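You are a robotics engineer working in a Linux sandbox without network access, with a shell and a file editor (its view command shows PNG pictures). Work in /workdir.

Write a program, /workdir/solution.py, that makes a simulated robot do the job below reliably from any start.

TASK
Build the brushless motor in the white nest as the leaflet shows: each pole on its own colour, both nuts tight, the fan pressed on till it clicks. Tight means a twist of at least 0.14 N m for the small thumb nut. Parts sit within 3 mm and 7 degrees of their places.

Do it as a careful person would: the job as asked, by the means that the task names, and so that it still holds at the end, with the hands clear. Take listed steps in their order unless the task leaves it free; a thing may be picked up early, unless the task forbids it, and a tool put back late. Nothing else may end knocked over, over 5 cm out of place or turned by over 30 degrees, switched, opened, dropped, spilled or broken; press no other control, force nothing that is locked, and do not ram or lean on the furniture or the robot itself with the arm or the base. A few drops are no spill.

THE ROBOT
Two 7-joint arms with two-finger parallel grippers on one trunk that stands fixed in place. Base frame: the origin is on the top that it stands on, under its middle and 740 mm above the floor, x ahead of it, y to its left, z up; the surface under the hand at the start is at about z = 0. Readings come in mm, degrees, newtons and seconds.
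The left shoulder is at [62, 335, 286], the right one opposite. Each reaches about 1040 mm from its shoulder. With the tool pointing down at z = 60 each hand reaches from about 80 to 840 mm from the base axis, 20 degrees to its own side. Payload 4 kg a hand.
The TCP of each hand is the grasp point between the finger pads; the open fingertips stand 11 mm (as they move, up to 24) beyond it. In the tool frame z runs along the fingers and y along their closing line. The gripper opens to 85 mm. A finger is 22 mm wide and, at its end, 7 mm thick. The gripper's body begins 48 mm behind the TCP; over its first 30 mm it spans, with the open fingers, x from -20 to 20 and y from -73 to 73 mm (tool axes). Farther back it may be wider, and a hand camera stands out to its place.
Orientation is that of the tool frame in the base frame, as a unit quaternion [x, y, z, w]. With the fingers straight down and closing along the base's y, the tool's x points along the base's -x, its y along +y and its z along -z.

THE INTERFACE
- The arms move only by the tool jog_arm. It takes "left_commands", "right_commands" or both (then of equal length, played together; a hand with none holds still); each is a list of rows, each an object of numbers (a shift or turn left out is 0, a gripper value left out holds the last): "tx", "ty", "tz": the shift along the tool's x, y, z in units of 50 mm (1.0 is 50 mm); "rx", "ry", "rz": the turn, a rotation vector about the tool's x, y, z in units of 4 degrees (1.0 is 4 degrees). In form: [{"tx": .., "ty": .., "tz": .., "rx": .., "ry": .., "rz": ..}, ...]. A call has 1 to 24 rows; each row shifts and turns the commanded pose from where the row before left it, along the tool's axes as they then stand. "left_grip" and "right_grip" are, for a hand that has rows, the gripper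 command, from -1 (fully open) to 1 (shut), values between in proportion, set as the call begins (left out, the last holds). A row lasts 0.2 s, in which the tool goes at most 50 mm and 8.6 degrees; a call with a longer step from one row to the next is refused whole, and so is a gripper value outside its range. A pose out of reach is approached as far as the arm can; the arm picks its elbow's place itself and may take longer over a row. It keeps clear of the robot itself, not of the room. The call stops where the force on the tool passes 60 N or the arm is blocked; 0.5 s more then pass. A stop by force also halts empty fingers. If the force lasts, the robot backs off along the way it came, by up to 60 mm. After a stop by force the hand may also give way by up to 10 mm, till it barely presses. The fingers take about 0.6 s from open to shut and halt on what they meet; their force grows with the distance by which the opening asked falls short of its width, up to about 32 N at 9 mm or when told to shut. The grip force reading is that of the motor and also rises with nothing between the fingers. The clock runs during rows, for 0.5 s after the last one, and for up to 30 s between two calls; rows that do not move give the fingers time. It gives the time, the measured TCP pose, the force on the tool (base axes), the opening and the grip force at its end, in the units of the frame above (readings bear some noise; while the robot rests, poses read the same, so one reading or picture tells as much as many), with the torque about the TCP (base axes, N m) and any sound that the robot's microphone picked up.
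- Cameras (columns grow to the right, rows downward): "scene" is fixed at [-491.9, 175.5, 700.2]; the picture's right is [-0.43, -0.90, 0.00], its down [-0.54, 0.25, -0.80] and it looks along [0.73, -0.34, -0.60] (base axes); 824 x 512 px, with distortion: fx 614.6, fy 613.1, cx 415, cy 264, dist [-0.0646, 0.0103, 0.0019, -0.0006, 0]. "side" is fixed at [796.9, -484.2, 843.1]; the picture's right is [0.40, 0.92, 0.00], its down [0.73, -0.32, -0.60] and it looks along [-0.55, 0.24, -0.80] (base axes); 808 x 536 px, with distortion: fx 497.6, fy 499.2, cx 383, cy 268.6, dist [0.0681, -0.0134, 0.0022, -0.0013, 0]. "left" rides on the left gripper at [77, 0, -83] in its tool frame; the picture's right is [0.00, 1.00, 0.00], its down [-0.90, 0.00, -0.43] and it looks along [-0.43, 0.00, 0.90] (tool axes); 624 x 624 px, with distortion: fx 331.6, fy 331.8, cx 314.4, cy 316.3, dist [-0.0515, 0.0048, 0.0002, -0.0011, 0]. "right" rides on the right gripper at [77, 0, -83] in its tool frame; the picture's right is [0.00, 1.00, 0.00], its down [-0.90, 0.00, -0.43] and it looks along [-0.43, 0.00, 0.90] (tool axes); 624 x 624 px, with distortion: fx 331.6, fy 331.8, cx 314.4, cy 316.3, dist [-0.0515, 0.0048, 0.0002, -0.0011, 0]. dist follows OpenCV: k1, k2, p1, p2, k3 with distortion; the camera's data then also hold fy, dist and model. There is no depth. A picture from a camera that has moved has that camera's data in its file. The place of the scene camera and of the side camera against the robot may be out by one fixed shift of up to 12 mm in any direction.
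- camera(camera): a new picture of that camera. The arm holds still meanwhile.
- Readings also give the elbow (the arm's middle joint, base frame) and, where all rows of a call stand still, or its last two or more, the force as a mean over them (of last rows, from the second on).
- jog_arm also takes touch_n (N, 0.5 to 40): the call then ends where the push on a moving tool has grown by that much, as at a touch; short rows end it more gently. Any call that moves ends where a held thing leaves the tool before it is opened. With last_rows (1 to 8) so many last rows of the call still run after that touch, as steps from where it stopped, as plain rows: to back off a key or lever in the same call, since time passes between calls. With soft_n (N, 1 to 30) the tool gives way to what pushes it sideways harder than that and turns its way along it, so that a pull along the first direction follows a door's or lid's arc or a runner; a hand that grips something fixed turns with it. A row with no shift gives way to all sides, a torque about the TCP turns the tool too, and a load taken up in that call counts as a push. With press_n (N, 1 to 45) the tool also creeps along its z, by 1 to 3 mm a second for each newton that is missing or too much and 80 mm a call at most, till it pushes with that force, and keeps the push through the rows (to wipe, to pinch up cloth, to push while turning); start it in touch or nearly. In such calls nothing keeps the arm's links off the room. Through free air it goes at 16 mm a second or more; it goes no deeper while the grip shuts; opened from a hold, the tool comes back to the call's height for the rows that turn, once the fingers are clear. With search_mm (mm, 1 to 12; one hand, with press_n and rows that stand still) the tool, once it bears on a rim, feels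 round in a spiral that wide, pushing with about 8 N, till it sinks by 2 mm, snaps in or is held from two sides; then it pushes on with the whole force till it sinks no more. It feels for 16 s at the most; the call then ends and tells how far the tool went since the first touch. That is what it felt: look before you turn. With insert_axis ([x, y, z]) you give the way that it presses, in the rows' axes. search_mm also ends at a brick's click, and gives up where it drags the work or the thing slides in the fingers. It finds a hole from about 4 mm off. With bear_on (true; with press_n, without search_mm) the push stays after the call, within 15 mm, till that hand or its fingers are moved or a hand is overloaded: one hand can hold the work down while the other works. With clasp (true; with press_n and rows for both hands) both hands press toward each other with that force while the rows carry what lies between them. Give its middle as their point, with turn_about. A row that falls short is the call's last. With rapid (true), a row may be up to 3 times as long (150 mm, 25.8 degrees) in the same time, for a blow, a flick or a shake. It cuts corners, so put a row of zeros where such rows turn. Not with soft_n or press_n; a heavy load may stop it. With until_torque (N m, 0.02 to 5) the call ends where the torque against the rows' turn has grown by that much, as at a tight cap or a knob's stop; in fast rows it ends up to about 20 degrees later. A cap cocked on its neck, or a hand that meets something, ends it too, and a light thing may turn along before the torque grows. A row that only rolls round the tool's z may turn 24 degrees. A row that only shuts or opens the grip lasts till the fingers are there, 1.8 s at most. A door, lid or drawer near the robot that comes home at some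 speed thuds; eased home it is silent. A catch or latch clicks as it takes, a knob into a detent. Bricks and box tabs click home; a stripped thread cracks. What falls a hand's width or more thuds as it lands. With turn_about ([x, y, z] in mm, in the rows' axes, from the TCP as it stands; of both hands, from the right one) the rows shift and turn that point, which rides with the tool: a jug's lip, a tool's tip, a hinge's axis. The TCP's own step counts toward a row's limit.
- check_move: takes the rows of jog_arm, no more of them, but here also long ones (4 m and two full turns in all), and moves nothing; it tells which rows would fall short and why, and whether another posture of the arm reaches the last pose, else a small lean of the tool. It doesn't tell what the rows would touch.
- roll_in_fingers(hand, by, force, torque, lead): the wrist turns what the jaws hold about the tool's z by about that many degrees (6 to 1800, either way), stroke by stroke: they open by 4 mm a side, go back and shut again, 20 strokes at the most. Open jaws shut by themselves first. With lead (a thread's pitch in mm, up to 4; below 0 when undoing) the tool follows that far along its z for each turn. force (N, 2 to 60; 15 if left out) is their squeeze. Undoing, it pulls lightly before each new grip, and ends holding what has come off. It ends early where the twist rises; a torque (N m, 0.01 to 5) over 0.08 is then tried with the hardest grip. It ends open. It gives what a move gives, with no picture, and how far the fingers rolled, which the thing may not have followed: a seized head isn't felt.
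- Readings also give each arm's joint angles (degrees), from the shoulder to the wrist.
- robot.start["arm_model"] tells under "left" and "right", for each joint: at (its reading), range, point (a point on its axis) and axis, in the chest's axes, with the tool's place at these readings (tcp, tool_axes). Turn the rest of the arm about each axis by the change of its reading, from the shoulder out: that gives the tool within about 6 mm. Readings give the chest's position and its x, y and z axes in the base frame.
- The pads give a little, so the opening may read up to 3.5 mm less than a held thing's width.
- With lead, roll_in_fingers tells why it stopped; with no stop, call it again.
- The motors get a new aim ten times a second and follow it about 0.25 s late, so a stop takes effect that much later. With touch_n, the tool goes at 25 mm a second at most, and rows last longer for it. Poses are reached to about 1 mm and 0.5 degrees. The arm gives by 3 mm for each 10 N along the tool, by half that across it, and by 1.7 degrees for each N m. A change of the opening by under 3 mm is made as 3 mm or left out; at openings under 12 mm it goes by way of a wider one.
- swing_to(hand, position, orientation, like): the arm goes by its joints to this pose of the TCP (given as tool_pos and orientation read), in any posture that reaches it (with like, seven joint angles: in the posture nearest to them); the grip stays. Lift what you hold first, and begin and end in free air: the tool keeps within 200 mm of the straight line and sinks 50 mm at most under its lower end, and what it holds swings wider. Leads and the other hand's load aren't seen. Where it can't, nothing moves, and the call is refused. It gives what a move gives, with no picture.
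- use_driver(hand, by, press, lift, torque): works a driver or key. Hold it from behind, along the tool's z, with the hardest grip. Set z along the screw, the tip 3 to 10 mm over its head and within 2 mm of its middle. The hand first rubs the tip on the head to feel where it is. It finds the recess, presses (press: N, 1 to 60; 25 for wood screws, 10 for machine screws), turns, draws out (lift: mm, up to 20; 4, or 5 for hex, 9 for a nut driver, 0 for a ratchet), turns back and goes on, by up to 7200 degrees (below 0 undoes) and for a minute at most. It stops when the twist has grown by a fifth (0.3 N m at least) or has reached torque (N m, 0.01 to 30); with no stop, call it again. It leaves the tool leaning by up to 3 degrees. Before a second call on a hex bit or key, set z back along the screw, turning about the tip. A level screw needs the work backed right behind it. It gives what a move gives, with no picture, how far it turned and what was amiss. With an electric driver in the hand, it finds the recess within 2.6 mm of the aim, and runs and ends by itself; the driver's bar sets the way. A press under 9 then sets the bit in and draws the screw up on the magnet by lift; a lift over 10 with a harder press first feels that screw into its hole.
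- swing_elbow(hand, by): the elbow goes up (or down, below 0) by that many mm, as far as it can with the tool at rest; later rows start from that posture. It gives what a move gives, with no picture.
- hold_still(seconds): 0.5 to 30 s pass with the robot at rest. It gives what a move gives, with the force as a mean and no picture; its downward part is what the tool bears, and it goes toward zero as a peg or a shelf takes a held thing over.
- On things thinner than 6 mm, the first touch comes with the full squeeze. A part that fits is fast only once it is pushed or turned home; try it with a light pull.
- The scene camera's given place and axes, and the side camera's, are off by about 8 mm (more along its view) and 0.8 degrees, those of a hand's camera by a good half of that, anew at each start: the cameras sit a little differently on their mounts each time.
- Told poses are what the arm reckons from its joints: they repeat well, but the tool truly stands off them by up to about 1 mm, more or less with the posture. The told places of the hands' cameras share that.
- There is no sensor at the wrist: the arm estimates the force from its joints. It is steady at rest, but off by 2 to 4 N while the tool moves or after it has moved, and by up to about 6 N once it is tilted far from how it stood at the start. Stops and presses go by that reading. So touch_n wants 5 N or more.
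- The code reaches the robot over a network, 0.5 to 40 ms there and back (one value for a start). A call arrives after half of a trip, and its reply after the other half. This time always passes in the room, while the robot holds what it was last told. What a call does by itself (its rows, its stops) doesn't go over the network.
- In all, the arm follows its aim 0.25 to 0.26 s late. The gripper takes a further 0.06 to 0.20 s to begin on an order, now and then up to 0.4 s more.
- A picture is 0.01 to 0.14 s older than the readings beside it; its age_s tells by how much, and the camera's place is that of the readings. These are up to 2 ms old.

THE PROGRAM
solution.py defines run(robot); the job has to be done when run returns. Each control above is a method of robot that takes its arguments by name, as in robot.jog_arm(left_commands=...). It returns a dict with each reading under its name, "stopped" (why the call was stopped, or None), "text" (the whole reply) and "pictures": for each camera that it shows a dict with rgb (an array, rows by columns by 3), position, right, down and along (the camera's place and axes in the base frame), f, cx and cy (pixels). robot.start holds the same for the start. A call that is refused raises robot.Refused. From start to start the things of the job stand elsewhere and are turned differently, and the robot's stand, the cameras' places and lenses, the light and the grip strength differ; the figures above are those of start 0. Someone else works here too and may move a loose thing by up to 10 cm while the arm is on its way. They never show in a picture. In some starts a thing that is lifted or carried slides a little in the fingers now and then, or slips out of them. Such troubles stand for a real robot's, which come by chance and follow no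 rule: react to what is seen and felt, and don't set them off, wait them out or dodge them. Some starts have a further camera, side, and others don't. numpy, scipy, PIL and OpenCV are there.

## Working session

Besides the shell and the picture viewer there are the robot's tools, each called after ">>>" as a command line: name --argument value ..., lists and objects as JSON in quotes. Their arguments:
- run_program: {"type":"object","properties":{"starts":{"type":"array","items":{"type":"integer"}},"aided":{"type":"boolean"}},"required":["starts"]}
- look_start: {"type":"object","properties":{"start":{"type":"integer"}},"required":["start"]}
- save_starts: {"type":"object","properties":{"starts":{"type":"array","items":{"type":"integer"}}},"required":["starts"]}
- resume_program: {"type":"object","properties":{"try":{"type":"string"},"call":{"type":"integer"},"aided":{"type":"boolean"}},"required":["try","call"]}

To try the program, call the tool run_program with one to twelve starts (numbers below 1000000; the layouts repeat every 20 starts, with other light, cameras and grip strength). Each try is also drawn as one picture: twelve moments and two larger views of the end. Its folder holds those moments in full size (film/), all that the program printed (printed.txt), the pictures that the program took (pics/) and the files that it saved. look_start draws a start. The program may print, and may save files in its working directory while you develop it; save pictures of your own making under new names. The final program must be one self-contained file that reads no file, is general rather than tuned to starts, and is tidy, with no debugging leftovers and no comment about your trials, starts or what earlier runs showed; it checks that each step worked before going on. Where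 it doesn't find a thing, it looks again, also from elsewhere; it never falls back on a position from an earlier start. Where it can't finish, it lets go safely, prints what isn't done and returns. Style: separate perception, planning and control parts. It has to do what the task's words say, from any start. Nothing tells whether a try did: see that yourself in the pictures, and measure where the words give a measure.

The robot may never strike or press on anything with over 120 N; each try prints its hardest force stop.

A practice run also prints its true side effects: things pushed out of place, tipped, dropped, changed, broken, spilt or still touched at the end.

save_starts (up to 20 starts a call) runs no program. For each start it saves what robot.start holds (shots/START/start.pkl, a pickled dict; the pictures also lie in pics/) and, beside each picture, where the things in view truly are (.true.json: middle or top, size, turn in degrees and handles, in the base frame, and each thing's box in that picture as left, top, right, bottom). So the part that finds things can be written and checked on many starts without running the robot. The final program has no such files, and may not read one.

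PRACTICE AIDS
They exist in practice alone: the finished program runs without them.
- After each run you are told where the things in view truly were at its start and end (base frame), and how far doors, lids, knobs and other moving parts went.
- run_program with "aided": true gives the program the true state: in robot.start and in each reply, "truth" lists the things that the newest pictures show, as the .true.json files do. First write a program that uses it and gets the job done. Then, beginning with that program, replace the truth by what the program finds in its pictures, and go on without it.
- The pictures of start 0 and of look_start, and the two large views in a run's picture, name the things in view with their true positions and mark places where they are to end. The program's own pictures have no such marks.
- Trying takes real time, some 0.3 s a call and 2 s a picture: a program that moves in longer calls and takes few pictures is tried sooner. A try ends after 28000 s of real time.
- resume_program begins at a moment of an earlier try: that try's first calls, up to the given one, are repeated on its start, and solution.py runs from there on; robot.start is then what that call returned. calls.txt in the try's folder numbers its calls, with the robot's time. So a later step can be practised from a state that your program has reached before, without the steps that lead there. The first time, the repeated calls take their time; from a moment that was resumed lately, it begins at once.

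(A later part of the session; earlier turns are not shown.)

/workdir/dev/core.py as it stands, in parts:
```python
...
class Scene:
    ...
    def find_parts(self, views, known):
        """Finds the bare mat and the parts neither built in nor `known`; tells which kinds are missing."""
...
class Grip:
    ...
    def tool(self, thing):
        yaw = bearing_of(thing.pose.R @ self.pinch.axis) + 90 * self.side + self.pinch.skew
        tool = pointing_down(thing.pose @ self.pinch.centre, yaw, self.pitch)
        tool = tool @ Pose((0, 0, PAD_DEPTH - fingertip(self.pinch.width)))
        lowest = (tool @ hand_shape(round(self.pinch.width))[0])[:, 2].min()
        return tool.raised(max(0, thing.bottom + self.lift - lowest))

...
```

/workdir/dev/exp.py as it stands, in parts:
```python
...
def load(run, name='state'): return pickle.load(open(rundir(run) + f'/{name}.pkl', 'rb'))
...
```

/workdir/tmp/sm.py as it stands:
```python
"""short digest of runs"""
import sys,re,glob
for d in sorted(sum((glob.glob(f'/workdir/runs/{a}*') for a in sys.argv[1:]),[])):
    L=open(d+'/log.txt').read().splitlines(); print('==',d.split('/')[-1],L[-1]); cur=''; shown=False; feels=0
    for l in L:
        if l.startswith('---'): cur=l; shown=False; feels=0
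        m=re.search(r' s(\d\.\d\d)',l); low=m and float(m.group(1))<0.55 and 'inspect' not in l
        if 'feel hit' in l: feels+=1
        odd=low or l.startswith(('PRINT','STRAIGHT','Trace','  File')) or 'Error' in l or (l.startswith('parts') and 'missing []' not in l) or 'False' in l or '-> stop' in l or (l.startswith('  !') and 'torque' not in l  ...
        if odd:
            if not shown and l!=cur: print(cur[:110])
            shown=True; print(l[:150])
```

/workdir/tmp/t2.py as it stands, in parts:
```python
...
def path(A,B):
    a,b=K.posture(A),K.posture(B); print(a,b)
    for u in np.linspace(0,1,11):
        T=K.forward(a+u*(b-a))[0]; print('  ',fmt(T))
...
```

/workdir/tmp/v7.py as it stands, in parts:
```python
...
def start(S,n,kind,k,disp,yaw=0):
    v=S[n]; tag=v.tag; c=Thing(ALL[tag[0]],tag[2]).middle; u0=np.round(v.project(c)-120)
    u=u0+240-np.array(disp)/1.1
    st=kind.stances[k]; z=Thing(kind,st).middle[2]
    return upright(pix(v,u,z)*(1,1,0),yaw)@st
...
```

>>> run_program --starts '[122,123,105,113,116,111]' --aided true

```text
start 122: the program ran to its end; ended at 1507 s after 758 calls; force stops 0; side effects: none; picture: runs/034_start122/film.png
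truly, at the start (base frame, mm): front flange middle [477.0, 319.0, 36.0], turned -78.0 degrees; red stator pole middle [141.0, -343.0, 18.0], turned -30.0 degrees; yellow stator pole middle [334.0, -342.0, 18.0], turned -94.0 degrees; blue stator pole middle [386.0, -36.0, 18.0], turned -52.0 degrees; red stator pole middle [233.0, -44.0, 18.0], turned -80.0 degrees; yellow stator pole middle [423.0, 58.0, 18.0], turned -161.0 degrees; blue stator pole middle [461.0, -113.0, 18.0], turned 39.0 degrees; magnet rotor middle [395.0, 125.0, 56.0], turned -90.0 degrees; connection ring middle [278.0, 288.0, 6.0], turned -51.0 degrees; stator housing middle [210.0, 202.0, 24.0], turned 19.0 degrees; rear bearing middle [455.0, -382.0, 4.0], turned -134.0 degrees; rear flange middle [202.0, -135.0, 5.0], turned -112.0 degrees; small thumb nut middle [282.0, -351.0, 7.0], turned 79.0 degrees; small thumb nut middle [182.0, -253.0, 7.0], turned -38.0 degrees; cooling fan middle [195.0, 39.0, 8.0], turned 143.0 degrees; leaflet middle [596.0, -35.0, 133.0], turned -88.0 degrees
truly, at the end (base frame, mm): front flange middle [300.0, 0.0, 68.0], turned -90.0 degrees; red stator pole middle [291.0, 16.0, 58.0], turned 119.0 degrees; yellow stator pole middle [319.0, 0.0, 58.0], turned -3.0 degrees; blue stator pole middle [291.0, -16.0, 58.0], turned -122.0 degrees; red stator pole middle [310.0, -16.0, 58.0], turned -61.0 degrees; yellow stator pole middle [281.0, 0.0, 58.0], turned -180.0 degrees; blue stator pole middle [310.0, 16.0, 58.0], turned 59.0 degrees; magnet rotor middle [300.0, 0.0, 64.0], turned -142.0 degrees; connection ring middle [300.0, 0.0, 78.0], turned -92.0 degrees; stator housing middle [300.0, 0.0, 64.0], turned 29.0 degrees; rear bearing middle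 [300.0, 0.0, 90.0], turned -28.0 degrees; rear flange middle [300.0, 0.0, 93.0], turned -90.0 degrees; small thumb nut middle [300.0, 36.0, 104.0], turned -1.0 degrees; small thumb nut middle [300.0, -36.0, 104.0], turned -57.0 degrees; cooling fan middle [300.0, 0.0, 112.0], turned 164.0 degrees
202 Trouble: the yellow pole slipped out of the fingers
528 Trouble: the rear flange does not go into its seat
758 The motor is built.

start 123: the program did not end by itself; ended at 161 s after 70 calls; force stops 0; side effects: none; picture: runs/034_start123/film.png
truly, at the start (base frame, mm): front flange middle [210.0, 193.0, 36.0], turned -128.0 degrees; red stator pole middle [232.0, -250.0, 18.0], turned 87.0 degrees; yellow stator pole middle [167.0, -21.0, 18.0], turned -141.0 degrees; blue stator pole middle [466.0, -104.0, 18.0], turned 166.0 degrees; red stator pole middle [256.0, -161.0, 8.0], turned 46.0 degrees; yellow stator pole middle [492.0, -18.0, 18.0], turned -84.0 degrees; blue stator pole middle [304.0, -342.0, 18.0], turned 43.0 degrees; magnet rotor middle [395.0, 175.0, 56.0], turned -90.0 degrees; connection ring middle [443.0, 460.0, 6.0], turned -59.0 degrees; stator housing middle [382.0, 288.0, 24.0], turned 30.0 degrees; rear bearing middle [246.0, -315.0, 4.0], turned -67.0 degrees; rear flange middle [471.0, -266.0, 5.0], turned 8.0 degrees; small thumb nut middle [150.0, -317.0, 7.0], turned 26.0 degrees; small thumb nut middle [426.0, -22.0, 7.0], turned 88.0 degrees; cooling fan middle [259.0, 332.0, 8.0], turned 140.0 degrees; leaflet middle [643.0, -7.0, 133.0], turned -92.0 degrees
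truly, at the end (base frame, mm): front flange middle [210.0, 193.0, 36.0], turned -128.0 degrees; red stator pole middle [232.0, -250.0, 18.0], turned 87.0 degrees; yellow stator pole middle [167.0, -21.0, 18.0], turned -141.0 degrees; blue stator pole middle [466.0, -104.0, 18.0], turned 166.0 degrees; red stator pole middle [256.0, -161.0, 8.0], turned 46.0 degrees; yellow stator pole middle [492.0, -18.0, 18.0], turned -84.0 degrees; blue stator pole middle [304.0, -342.0, 18.0], turned 43.0 degrees; magnet rotor middle [395.0, 175.0, 56.0], turned -90.0 degrees; connection ring middle [443.0, 460.0, 6.0], turned -59.0 degrees; stator housing middle [382.0, 288.0, 24.0], turned 30.0 degrees; rear bearing middle [246.0, -315.0, 4.0], turned -67.0 degrees; rear flange middle [471.0, -266.0, 5.0], turned 8.0 degrees; small thumb nut middle [150.0, -317.0, 7.0], turned 26.0 degrees; small thumb nut middle [426.0, -22.0, 7.0], turned 88.0 degrees; cooling fan middle [259.0, 332.0, 8.0], turned 140.0 degrees; leaflet middle [643.0, -7.0, 133.0], turned -92.0 degrees

start 105: the program ran to its end; ended at 1544 s after 707 calls; force stops 0; side effects: none; picture: runs/034_start105/film.png
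truly, at the start (base frame, mm): front flange middle [197.0, 489.0, 36.0], turned -140.0 degrees; red stator pole middle [357.0, -182.0, 18.0], turned 38.0 degrees; yellow stator pole middle [228.0, -47.0, 22.0], turned -19.0 degrees; blue stator pole middle [214.0, -233.0, 18.0], turned 177.0 degrees; red stator pole middle [44.0, 74.0, 18.0], turned 103.0 degrees; yellow stator pole middle [62.0, -128.0, 18.0], turned -60.0 degrees; blue stator pole middle [149.0, 133.0, 18.0], turned -69.0 degrees; magnet rotor middle [345.0, 275.0, 56.0], turned -90.0 degrees; connection ring middle [298.0, 500.0, 6.0], turned -100.0 degrees; stator housing middle [394.0, 108.0, 24.0], turned -110.0 degrees; rear bearing middle [165.0, -14.0, 4.0], turned 2.0 degrees; rear flange middle [402.0, -54.0, 5.0], turned -93.0 degrees; small thumb nut middle [116.0, -22.0, 7.0], turned -1.0 degrees; small thumb nut middle [175.0, -240.0, 7.0], turned 91.0 degrees; cooling fan middle [194.0, 316.0, 8.0], turned -52.0 degrees; leaflet middle [571.0, 122.0, 133.0], turned -82.0 degrees
truly, at the end (base frame, mm): front flange middle [250.0, 150.0, 68.0], turned -90.0 degrees; red stator pole middle [260.0, 135.0, 58.0], turned -60.0 degrees; yellow stator pole middle [232.0, 150.0, 58.0], turned -180.0 degrees; blue stator pole middle [241.0, 134.0, 58.0], turned -121.0 degrees; red stator pole middle [241.0, 167.0, 58.0], turned 120.0 degrees; yellow stator pole middle [269.0, 151.0, 58.0], turned -1.0 degrees; blue stator pole middle [260.0, 167.0, 58.0], turned 60.0 degrees; magnet rotor middle [251.0, 150.0, 64.0], turned -48.0 degrees; stator housing middle [250.0, 151.0, 64.0], turned -96.0 degrees; rear bearing middle [251.0, 150.0, 90.0], turned 20.0 degrees; rear flange middle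 [251.0, 150.0, 93.0], turned -90.0 degrees; small thumb nut middle [251.0, 114.0, 104.0], turned -18.0 degrees; small thumb nut middle [250.0, 186.0, 104.0], turned 55.0 degrees; cooling fan middle [251.0, 150.0, 112.0], turned -60.0 degrees
82 Trouble: no clear way was found
84 Trouble: no clear way was found
588 Trouble: the fan is not where it was
707 The motor is built.

start 113: the program ran to its end; ended at 1893 s after 883 calls; force stops 0; side effects: none; picture: runs/034_start113/film.png
truly, at the start (base frame, mm): front flange middle [307.0, 49.0, 36.0], turned -148.0 degrees; red stator pole middle [25.0, -260.0, 18.0], turned 22.0 degrees; yellow stator pole middle [107.0, 56.0, 18.0], turned -25.0 degrees; blue stator pole middle [229.0, -114.0, 22.0], turned 110.0 degrees; red stator pole middle [297.0, -52.0, 6.0], turned -76.0 degrees; yellow stator pole middle [139.0, 9.0, 18.0], turned -33.0 degrees; blue stator pole middle [35.0, -155.0, 18.0], turned 142.0 degrees; magnet rotor middle [295.0, 175.0, 56.0], turned -90.0 degrees; connection ring middle [242.0, 261.0, 6.0], turned 104.0 degrees; stator housing middle [335.0, 292.0, 24.0], turned 29.0 degrees; rear flange middle [354.0, -295.0, 5.0], turned 138.0 degrees; small thumb nut middle [129.0, -171.0, 7.0], turned -36.0 degrees; small thumb nut middle [110.0, -102.0, 7.0], turned 73.0 degrees; cooling fan middle [-25.0, 273.0, 8.0], turned 130.0 degrees; leaflet middle [522.0, -1.0, 133.0], turned -97.0 degrees; parts bin middle [605.0, -430.0, 30.0], turned -87.0 degrees
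truly, at the end (base frame, mm): front flange middle [200.0, 50.0, 68.0], turned -90.0 degrees; red stator pole middle [210.0, 34.0, 58.0], turned -60.0 degrees; yellow stator pole middle [182.0, 50.0, 58.0], turned 180.0 degrees; blue stator pole middle [210.0, 66.0, 58.0], turned 58.0 degrees; red stator pole middle [191.0, 66.0, 58.0], turned 118.0 degrees; yellow stator pole middle [219.0, 50.0, 58.0], turned -2.0 degrees; blue stator pole middle [191.0, 34.0, 58.0], turned -122.0 degrees; magnet rotor middle [201.0, 50.0, 64.0], turned -112.0 degrees; connection ring middle [200.0, 50.0, 78.0], turned 58.0 degrees; stator housing middle [201.0, 50.0, 64.0], turned -21.0 degrees; rear bearing middle [200.0, 50.0, 90.0], turned 19.0 degrees; rear flange middle [200.0, 50.0, 93.0], turned -91.0 degrees; small thumb nut middle [201.0, 86.0, 104.0], turned 5.0 degrees; small thumb nut middle [200.0, 14.0, 104.0], turned 66.0 degrees; cooling fan middle [201.0, 50.0, 112.0], turned 23.0 degrees
151 Trouble: no clear way was found
220 Trouble: the fingers did not close on the red pole
390 Trouble: no clear way was found
553 Trouble: no housing was found that a hand can take
883 The motor is built.

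start 116: the program ran to its end; ended at 1627 s after 766 calls; force stops 0; side effects: none; picture: runs/034_start116/film.png
truly, at the start (base frame, mm): front flange middle [276.0, 154.0, 36.0], turned 41.0 degrees; red stator pole middle [117.0, -230.0, 18.0], turned -133.0 degrees; yellow stator pole middle [-60.0, -149.0, 18.0], turned 142.0 degrees; blue stator pole middle [144.0, 132.0, 18.0], turned -156.0 degrees; red stator pole middle [-85.0, 38.0, 18.0], turned 99.0 degrees; yellow stator pole middle [240.0, -133.0, 18.0], turned 153.0 degrees; blue stator pole middle [23.0, -218.0, 18.0], turned 170.0 degrees; magnet rotor middle [332.0, 57.0, 56.0], turned -135.0 degrees; connection ring middle [435.0, 26.0, 6.0], turned -68.0 degrees; stator housing middle [401.0, 245.0, 24.0], turned -111.0 degrees; rear bearing middle [217.0, -47.0, 4.0], turned -90.0 degrees; rear flange middle [-129.0, -244.0, 5.0], turned 150.0 degrees; small thumb nut middle [42.0, 63.0, 7.0], turned 35.0 degrees; small thumb nut middle [108.0, 91.0, 7.0], turned -147.0 degrees; cooling fan middle [375.0, 366.0, 8.0], turned 178.0 degrees; leaflet middle [458.0, -167.0, 133.0], turned -137.0 degrees
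truly, at the end (base frame, mm): front flange middle [176.0, 35.0, 68.0], turned 46.0 degrees; red stator pole middle [171.0, 17.0, 58.0], turned -105.0 degrees; yellow stator pole middle [190.0, 23.0, 58.0], turned -44.0 degrees; blue stator pole middle [194.0, 41.0, 58.0], turned 15.0 degrees; red stator pole middle [181.0, 53.0, 58.0], turned 73.0 degrees; yellow stator pole middle [163.0, 49.0, 58.0], turned 133.0 degrees; blue stator pole middle [158.0, 31.0, 58.0], turned -165.0 degrees; magnet rotor middle [176.0, 35.0, 64.0], turned -166.0 degrees; connection ring middle [176.0, 35.0, 78.0], turned -107.0 degrees; stator housing middle [176.0, 35.0, 64.0], turned 174.0 degrees; rear bearing middle [176.0, 35.0, 90.0], turned -111.0 degrees; rear flange middle [176.0, 35.0, 93.0], turned 45.0 degrees; small thumb nut middle [151.0, 9.0, 104.0], turned -18.0 degrees; small thumb nut middle [201.0, 61.0, 104.0], turned 173.0 degrees; cooling fan middle [176.0, 35.0, 112.0], turned 113.0 degrees; parts bin middle [124.0, -590.0, 30.0], turned -132.0 degrees
474 Trouble: the rear flange would not come into a good grip
675 Trouble: the fan is not where it was
766 The motor is built.

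start 111: the program ran to its end; ended at 2139 s after 861 calls; force stops 0; side effects: none; picture: runs/034_start111/film.png
truly, at the start (base frame, mm): front flange middle [225.0, 163.0, 36.0], turned 63.0 degrees; red stator pole middle [257.0, -32.0, 6.0], turned 168.0 degrees; yellow stator pole middle [451.0, 206.0, 18.0], turned -18.0 degrees; blue stator pole middle [464.0, 40.0, 18.0], turned -112.0 degrees; red stator pole middle [428.0, -7.0, 18.0], turned 138.0 degrees; yellow stator pole middle [407.0, 48.0, 18.0], turned -35.0 degrees; blue stator pole middle [133.0, 35.0, 18.0], turned -66.0 degrees; magnet rotor middle [395.0, 175.0, 56.0], turned -90.0 degrees; connection ring middle [392.0, 340.0, 6.0], turned -46.0 degrees; stator housing middle [171.0, 333.0, 24.0], turned -79.0 degrees; rear bearing middle [312.0, 182.0, 4.0], turned -61.0 degrees; rear flange middle [437.0, -288.0, 5.0], turned -123.0 degrees; small thumb nut middle [105.0, -208.0, 7.0], turned -100.0 degrees; small thumb nut middle [399.0, -119.0, 7.0], turned 29.0 degrees; cooling fan middle [289.0, 265.0, 8.0], turned 57.0 degrees; leaflet middle [625.0, -49.0, 133.0], turned -90.0 degrees
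truly, at the end (base frame, mm): front flange middle [300.0, 50.0, 68.0], turned 90.0 degrees; red stator pole middle [291.0, 66.0, 58.0], turned 121.0 degrees; yellow stator pole middle [318.0, 50.0, 58.0], turned 0.0 degrees; blue stator pole middle [291.0, 34.0, 58.0], turned -120.0 degrees; red stator pole middle [309.0, 34.0, 58.0], turned -60.0 degrees; yellow stator pole middle [282.0, 50.0, 58.0], turned 180.0 degrees; blue stator pole middle [309.0, 67.0, 58.0], turned 60.0 degrees; magnet rotor middle [300.0, 50.0, 64.0], turned -109.0 degrees; connection ring middle [300.0, 50.0, 78.0], turned -89.0 degrees; stator housing middle [300.0, 50.0, 64.0], turned -37.0 degrees; rear bearing middle [300.0, 50.0, 90.0], turned -57.0 degrees; rear flange middle [300.0, 50.0, 93.0], turned -90.0 degrees; small thumb nut middle [105.0, -208.0, 7.0], turned -100.0 degrees; small thumb nut middle [300.0, 14.0, 104.0], turned 30.0 degrees; cooling fan middle [289.0, 265.0, 8.0], turned 57.0 degrees
313 Trouble: the connection ring is not where it was
562 Trouble: the thumb nut would not come into a good grip
622 Trouble: the thumb nut would not come into a good grip
680 Trouble: the thumb nut would not come into a good grip
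740 Trouble: the thumb nut would not come into a good grip
799 Trouble: the thumb nut would not come into a good grip
857 Trouble: the thumb nut would not come into a good grip
861 Not done: thumb nut, fan
```

```bash
cd /workdir; python3 tmp/sm.py 034 | head -150
```

```text
== 034_start105 END 707 t1544 real 2188
--- 70 t164 front flange r [198. 489.  37.] -> stop [ 10. 180.   0.] tilt 0 pitch 30 w9.5/26 c41
PRINT 82 Trouble: no clear way was found
PRINT 84 Trouble: no clear way was found
    90 measure_load front flange: [-0.1 -0.  -7.3] 0.8deg s0.23 l411
--- 291 t565 red pole r [43. 74. 18.] -> stop [ 90. 160.   0.] tilt 0 pitch -10 w24/40 c20
--- 361 t667 connection ring l [299. 500.   6.] pitch 0 w48/64 c23
    377 measure_load connection ring: [-0.1 -0.  -0.2] -0.2deg s0.40 l586
    385 check connection ring True [ 0.2 -0.5  0. ] 0.1deg s0.53 l514 truth-est [0.1 0.5 0.3] dyaw 0 tilt 0
--- 408 t738 bearing l [165. -14.   3.] pitch 0 w22/38 c7
  ! 455 jog_a l  at [250.8 149.1 117.5] F [-1.4  0.2 -0.3] w 9.6 t 782.0 stopped in row 1 (left hand): the held thing left the tool; the commanded pos
--- 580 t1296 fan r [193. 316.   7.] pitch 0 w44/60 c11
    588 look fan: [-7.5 -0.9 15. ] 180deg s0.06 l315 truth-est [-30.2 -37.5   0.6] dyaw 0 tilt 0
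PRINT 588 Trouble: the fan is not where it was
--- 634 t1422 fan r [136. 260.   8.] -> stop [ 90. 140.   0.] tilt 0 pitch -20 w44/60 c19
--- 661 t1489 fan r [ 90. 140.   8.] pitch 0 w44/60 c3
    675 measure_load fan: [0.  0.  2.2] -0.0deg s0.27 l138
PRINT 707 The motor is built.
== 034_start111 END 861 t2138 real 2631
--- 70 t168 front flange r [225. 162.  37.] pitch 0 w56/72 c11
    80 measure_load front flange: [ 0.1  0.2 -0.1] -0.0deg s0.51 l430
    84 measure_load front flange: [ 0.1  0.  -0.1] 0.1deg s0.51 l432
--- 209 t378 red pole r [256. -31.   6.] -> stop [156. -17.   6.] tilt 90 pitch 0 w24/40 c31
    220 measure_load red pole: [ 0.2  0.3 -0. ] 1.3deg s0.34 l208
    224 measure_load red pole: [ 0.   0.  -0.7] 1.8deg s0.29 l208
--- 231 t412 red pole r [150.   0.   6.] -> stop [130.  80.   0.] tilt 0 pitch -20 w24/40 c22
    241 measure_load red pole: [2.  0.2 0. ] -1.7deg s0.21 l154
    247 measure_load red pole: [ 0.   0.  -0.5] -1.1deg s0.18 l165
--- 307 t522 connection ring l [391. 341.   6.] pitch 0 w48/64 c12
    313 look connection ring: [0. 0. 0.] 0deg s0.00 l573 truth-est [-26.9 -78.7  -0.3] dyaw -14 tilt 0
PRINT 313 Trouble: the connection ring is not where it was
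--- 382 t684 housing r [170. 334.  24.] -> stop [170. 200.   0.] tilt 0 pitch -10 w56/72 c16
--- 561 t1135 thumb nut l [ 105. -208.    6.] pitch 0 w20/36 c1102
PRINT 562 Trouble: the thumb nut would not come into a good grip
--- 621 t1329 thumb nut l [ 105. -208.    6.] pitch 0 w20/36 c1109
PRINT 622 Trouble: the thumb nut would not come into a good grip
--- 679 t1538 thumb nut l [ 105. -208.    7.] pitch 0 w20/36 c2302
PRINT 680 Trouble: the thumb nut would not come into a good grip
--- 739 t1738 thumb nut l [ 105. -208.    7.] pitch 0 w20/36 c2908
PRINT 740 Trouble: the thumb nut would not come into a good grip
--- 798 t1930 thumb nut l [ 105. -208.    7.] pitch 0 w20/36 c3507
PRINT 799 Trouble: the thumb nut would not come into a good grip
--- 856 t2123 thumb nut l [ 104. -208.    6.] pitch 0 w20/36 c4107
PRINT 857 Trouble: the thumb nut would not come into a good grip
PRINT 861 Not done: thumb nut, fan
== 034_start113 END 883 t1893 real 2465
--- 136 t286 red pole r [296. -52.   6.] -> stop [ 90. 180.   0.] tilt 0 pitch -30 w24/40 c41
--- 140 t300 red pole r [295. -50.   6.] -> stop [ 90. 180.   0.] tilt 0 pitch -30 w24/40 c39
PRINT 151 Trouble: no clear way was found
parts 206 missing ['housing'] lying [('red pole', array([ 91., 179.,   6.]))]
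--- 206 t422 red pole r [ 91. 179.   6.] -> stop [-30. 160.   0.] tilt 0 pitch -20 w24/40 c24
PRINT 220 Trouble: the fingers did not close on the red pole
--- 267 t567 red pole l [  24. -260.   18.] -> stop [ -50. -200.    0.] tilt 0 pitch -20 w12/28 c37
--- 374 t717 red pole r [104.  96.   6.] -> stop [-30. 160.   0.] tilt 0 pitch -20 w24/40 c41
    389 measure_load red pole: [-0.   0.1 -0. ] -0.2deg s0.32 l180
PRINT 390 Trouble: no clear way was found
    394 measure_load red pole: [ 0.  -0.  -1.8] 0.9deg s0.24 l178
parts 445 missing ['housing'] lying [('red pole', array([131., 203.,   6.]))]
--- 445 t857 red pole r [131. 203.   6.] -> stop [ 30. 180.   0.] tilt 0 pitch -20 w24/40 c26
    460 measure_load red pole: [2.  0.2 0. ] -2.1deg s0.26 l164
    468 measure_load red pole: [ 0.   0.  -1.4] -2.0deg s0.18 l176
--- 530 t999 connection ring r [241. 261.   6.] pitch 0 w48/64 c12
PRINT 553 Trouble: no housing was found that a hand can take
--- 762 t1512 thumb nut l [ 129. -172.    7.] pitch 0 w20/36 c8
    777 measure_load thumb nut: [ 0.  -0.  -1.5] -0.1deg s0.51 l135
--- 814 t1757 fan r [-26. 274.   8.] -> stop [ 70. 180.   0.] tilt 0 pitch -10 w44/60 c28
--- 817 t1786 fan r [-26. 274.   8.] -> stop [ 70. 180.   0.] tilt 0 pitch -20 w44/60 c29
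--- 840 t1840 fan r [ 70. 180.   8.] pitch 0 w44/60 c5
    854 measure_load fan: [-0.   0.   0.1] 0.0deg s0.52 l136
PRINT 883 The motor is built.
== 034_start116 END 766 t1627 real 2283
--- 71 t169 front flange r [276. 153.  36.] pitch 0 w56/72 c11
    81 measure_load front flange: [ 0.1  0.2 -0.1] -0.1deg s0.52 l429
    85 measure_load front flange: [ 0.2  0.  -0.3] -0.0deg s0.54 l429
--- 142 t305 red pole l [ 117. -230.   18.] -> stop [310. -60.   0.] tilt 0 pitch -10 w24/40 c19
--- 209 t397 blue pole l [  22. -218.   18.] -> stop [310. -60.   0.] tilt 0 pitch 40 w12/28 c32
--- 258 t472 red pole r [-86.  38.  18.] -> stop [-30. 140.   0.] tilt 0 pitch 70 w12/28 c46
--- 261 t486 red pole l [-86.  38.  18.] -> stop [-170.   60.    0.] tilt 0 pitch 70 w12/28 c69
--- 263 t493 red pole l [-86.  38.  18.] -> stop [-170.   60.    0.] tilt 0 pitch 60 w12/28 c70
--- 431 t709 rear flange l [-129. -243.    4.] -> stop [310. -60.   0.] tilt 0 pitch -10 w56/72 c32
--- 438 t722 rear flange l [-129. -243.    4.] -> stop [310. -60.   0.] tilt 0 pitch -10 w56/72 c31
--- 442 t727 rear flange l [-129. -243.    4.] -> stop [310. -60.   0.] tilt 0 pitch -10 w56/72 c31
--- 446 t732 rear flange l [-129. -243.    4.] -> stop [310. -60.   0.] tilt 0 pitch -10 w56/72 c31
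--- 450 t738 rear flange l [-129. -243.    4.] -> stop [310. -60.   0.] tilt 0 pitch -10 w56/72 c31
--- 454 t743 rear flange l [-129. -243.    4.] -> stop [310. -60.   0.] tilt 0 pitch -10 w56/72 c31
--- 458 t749 rear flange l [-129. -243.    4.] -> stop [310. -60.   0.] tilt 0 pitch -10 w56/72 c31
--- 462 t754 rear flange l [-129. -243.    4.] -> stop [310. -60.   0.] tilt 0 pitch -10 w56/72 c31
--- 466 t760 rear flange l [-129. -243.    4.] -> stop [310. -60.   0.] tilt 0 pitch -10 w56/72 c31
--- 470 t766 rear flange l [-129. -243.    4.] -> stop [310. -60.   0.] tilt 0 pitch -10 w56/72 c31
PRINT 474 Trouble: the rear flange would not come into a good grip
--- 519 t872 rear flange r [-130. -243.    4.] -> stop [-150. -100.    0.] tilt 0 pitch -20 w56/72 c26
--- 668 t1432 fan l [375. 366.   7.] pitch 0 w44/60 c5
    675 look fan: [-5.5 -8.7 15. ] 180deg s0.04 l334 truth-est [-44.2  14.8   0.6] dyaw 0 tilt 0
PRINT 675 Trouble: the fan is not where it was
--- 722 t1560 fan l [325. 372.   8.] pitch 0 w44/60 c19
    739 measure_load fan: [-0.  -0.   0.2] 0.1deg s0.20 l144
PRINT 766 The motor is built.
== 034_start122 END 758 t1507 real 2195
--- 70 t168 front flange l [478. 318.  36.] pitch 0 w56/72 c12
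    83 measure_load front flange: [-0.4 -0.3 -0. ] -0.0deg s0.49 l438
    87 measure_load front flange: [ 0.1 -0.1 -1.2] 2.4deg s0.51 l414
--- 187 t336 yellow pole r [ 333. -342.   18.] pitch 0 w12/28 c14
  ! 202 swing r  at [358.1 -75.4 141.4] F [ 1.3 -2.  -0.2] w 0.0 t 361.6 stopped (right hand): the held thing left the tool; the commanded pose is now
PRINT 202 Trouble: the yellow pole slipped out of the fingers
--- 272 t491 red pole l [ 140. -342.   18.] -> stop [  90. -180.    0.] tilt 0 pitch 50 w12/28 c60
--- 444 t715 rear flange l [ 202. -136.    5.] pitch 0 w56/72 c7
    472 feel hit [ 0.3  1.2 15.4] F[-0. -0.  0.]
    477 feel hit [ 0.3 -1.2 15.4] F[-0.  1. -0.]
    482 feel hit [-0.7  0.1 15.8] F[-1.  1. -0.]
    487 feel hit [ 0.6 -0.2 15.9] F[-1.  0. -0.]
    492 feel hit [-0.7  1.  15.2] F[-2.  1.  0.]
    497 feel hit [ 0.7 -1.3 15.8] F[-1.  0.  0.]
    502 feel hit [-0.8 -1.  15.2] F[-0.  2. -1.]
    507 feel hit [ 0.8  0.8 15.8] F[ 1.  1. -0.]
    512 feel hit [-1.7  0.7 15.3] F[0. 1. 0.]
    517 feel hit [ 1.9 -0.3 15.6] F[-1.  1. -1.]
    522 feel hit [ 0.9 -2.  15.3] F[-1.  1. -1.]
    527 feel hit [-0.3  2.  15.2] F[-2.  0. -1.]
PRINT 528 Trouble: the rear flange does not go into its seat
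    536 feel hit [-275.5   62.3  -88.8] F[-1. -0. -1.]
--- 604 t953 thumb nut l [ 182. -254.    7.] pitch 0 w20/36 c10
    658 check thumb nut False [-0.3 -0.9 -0.1] -0.0deg s0.45 l184 truth-est [-0.1 -0.7 -0.4] dyaw 0 tilt 0
--- 715 t1451 fan l [195.  38.   7.] pitch 0 w44/60 c3
PRINT 758 The motor is built.
== 034_start123 calib right [299.4  50.3   0. ] [-1.9 -0.7  2.7] 6
```

```bash
cd /workdir; cat runs/034_start123/printed.txt | tail -5; tail -3 runs/034_start123/calls.txt; free -m; cat /sys/fs/cgroup/memory.max /sys/fs/cgroup/memory.events 2>/dev/null; df -h /workdir | tail -1; du -sh runs
```

```text
68 155.8 s camera
69 161.1 s swing_to
70 161.1 s camera
               total        used        free      shared  buff/cache   available
Mem:            3984         253        3821          13          67        3731
Swap:              0           0           0
/dev/vda        252G  6.9G   75G   9% /
5.2G	runs
```

```bash
cd /workdir; cat > tmp/w8.py <<'E'
import sys,time,resource,tracemalloc; sys.path.insert(0,'/workdir/dev')
from trial import *
import core
d=pickle.load(open('/workdir/runs/032_start103/shots.pkl','rb')); V=[v for v in d['shots'] if v.n<70]; del d
j=pickle.load(open('/workdir/runs/032_start103/st/69.pkl','rb'))['job']; sc=j.scene; sc.bare=None
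S=[v for v in V if v.tool.p[2]>200]; print(len(S))
tracemalloc.start()
mc=core.match_colours
def f(ev,kind,stance,*a):
    tracemalloc.reset_peak(); b=tracemalloc.get_traced_memory()[0]; t=time.time(); r=mc(ev,kind,stance,*a); print(kind.name,round(stance.tilt),'base',b>>20,'peak',tracemalloc.get_traced_memory()[1]>>20,round(time.time()-t,1)); return r
core.match_colours=f
sc.find_parts(S,[]); print(resource.getrusage(0).ru_maxrss>>10)
E
python3 tmp/w8.py
```

```text
16
tray 0 base 170 peak 1631 2.1
stand 0 base 187 peak 449 0.2
front flange 0 base 190 peak 261 0.3
front flange 111 base 207 peak 864 0.9
red pole 0 base 207 peak 278 0.1
red pole 90 base 224 peak 295 0.1
yellow pole 0 base 241 peak 312 0.1
yellow pole 90 base 258 peak 272 0.0
blue pole 0 base 258 peak 329 0.1
blue pole 90 base 275 peak 288 0.0
rotor 90 base 275 peak 395 0.2
connection ring 0 base 292 peak 363 0.1
housing 0 base 309 peak 321 0.0
housing 90 base 309 peak 442 0.1
bearing 0 base 309 peak 380 0.1
rear flange 0 base 326 peak 573 0.2
thumb nut 0 base 326 peak 333 0.0
thumb nut 90 base 326 peak 348 0.0
fan 0 base 326 peak 340 0.0
1754
```

```bash
cd /workdir; ls; wc -l src/*.py
```

```text
dev
pics
runs
shots
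solution.py
src
start0
tmp
  162 src/a_base.py
  248 src/b_vision.py
  218 src/c_models.py
  296 src/c_search.py
  437 src/d_plan.py
  148 src/e_control.py
  373 src/f_job.py
 1882 total
```

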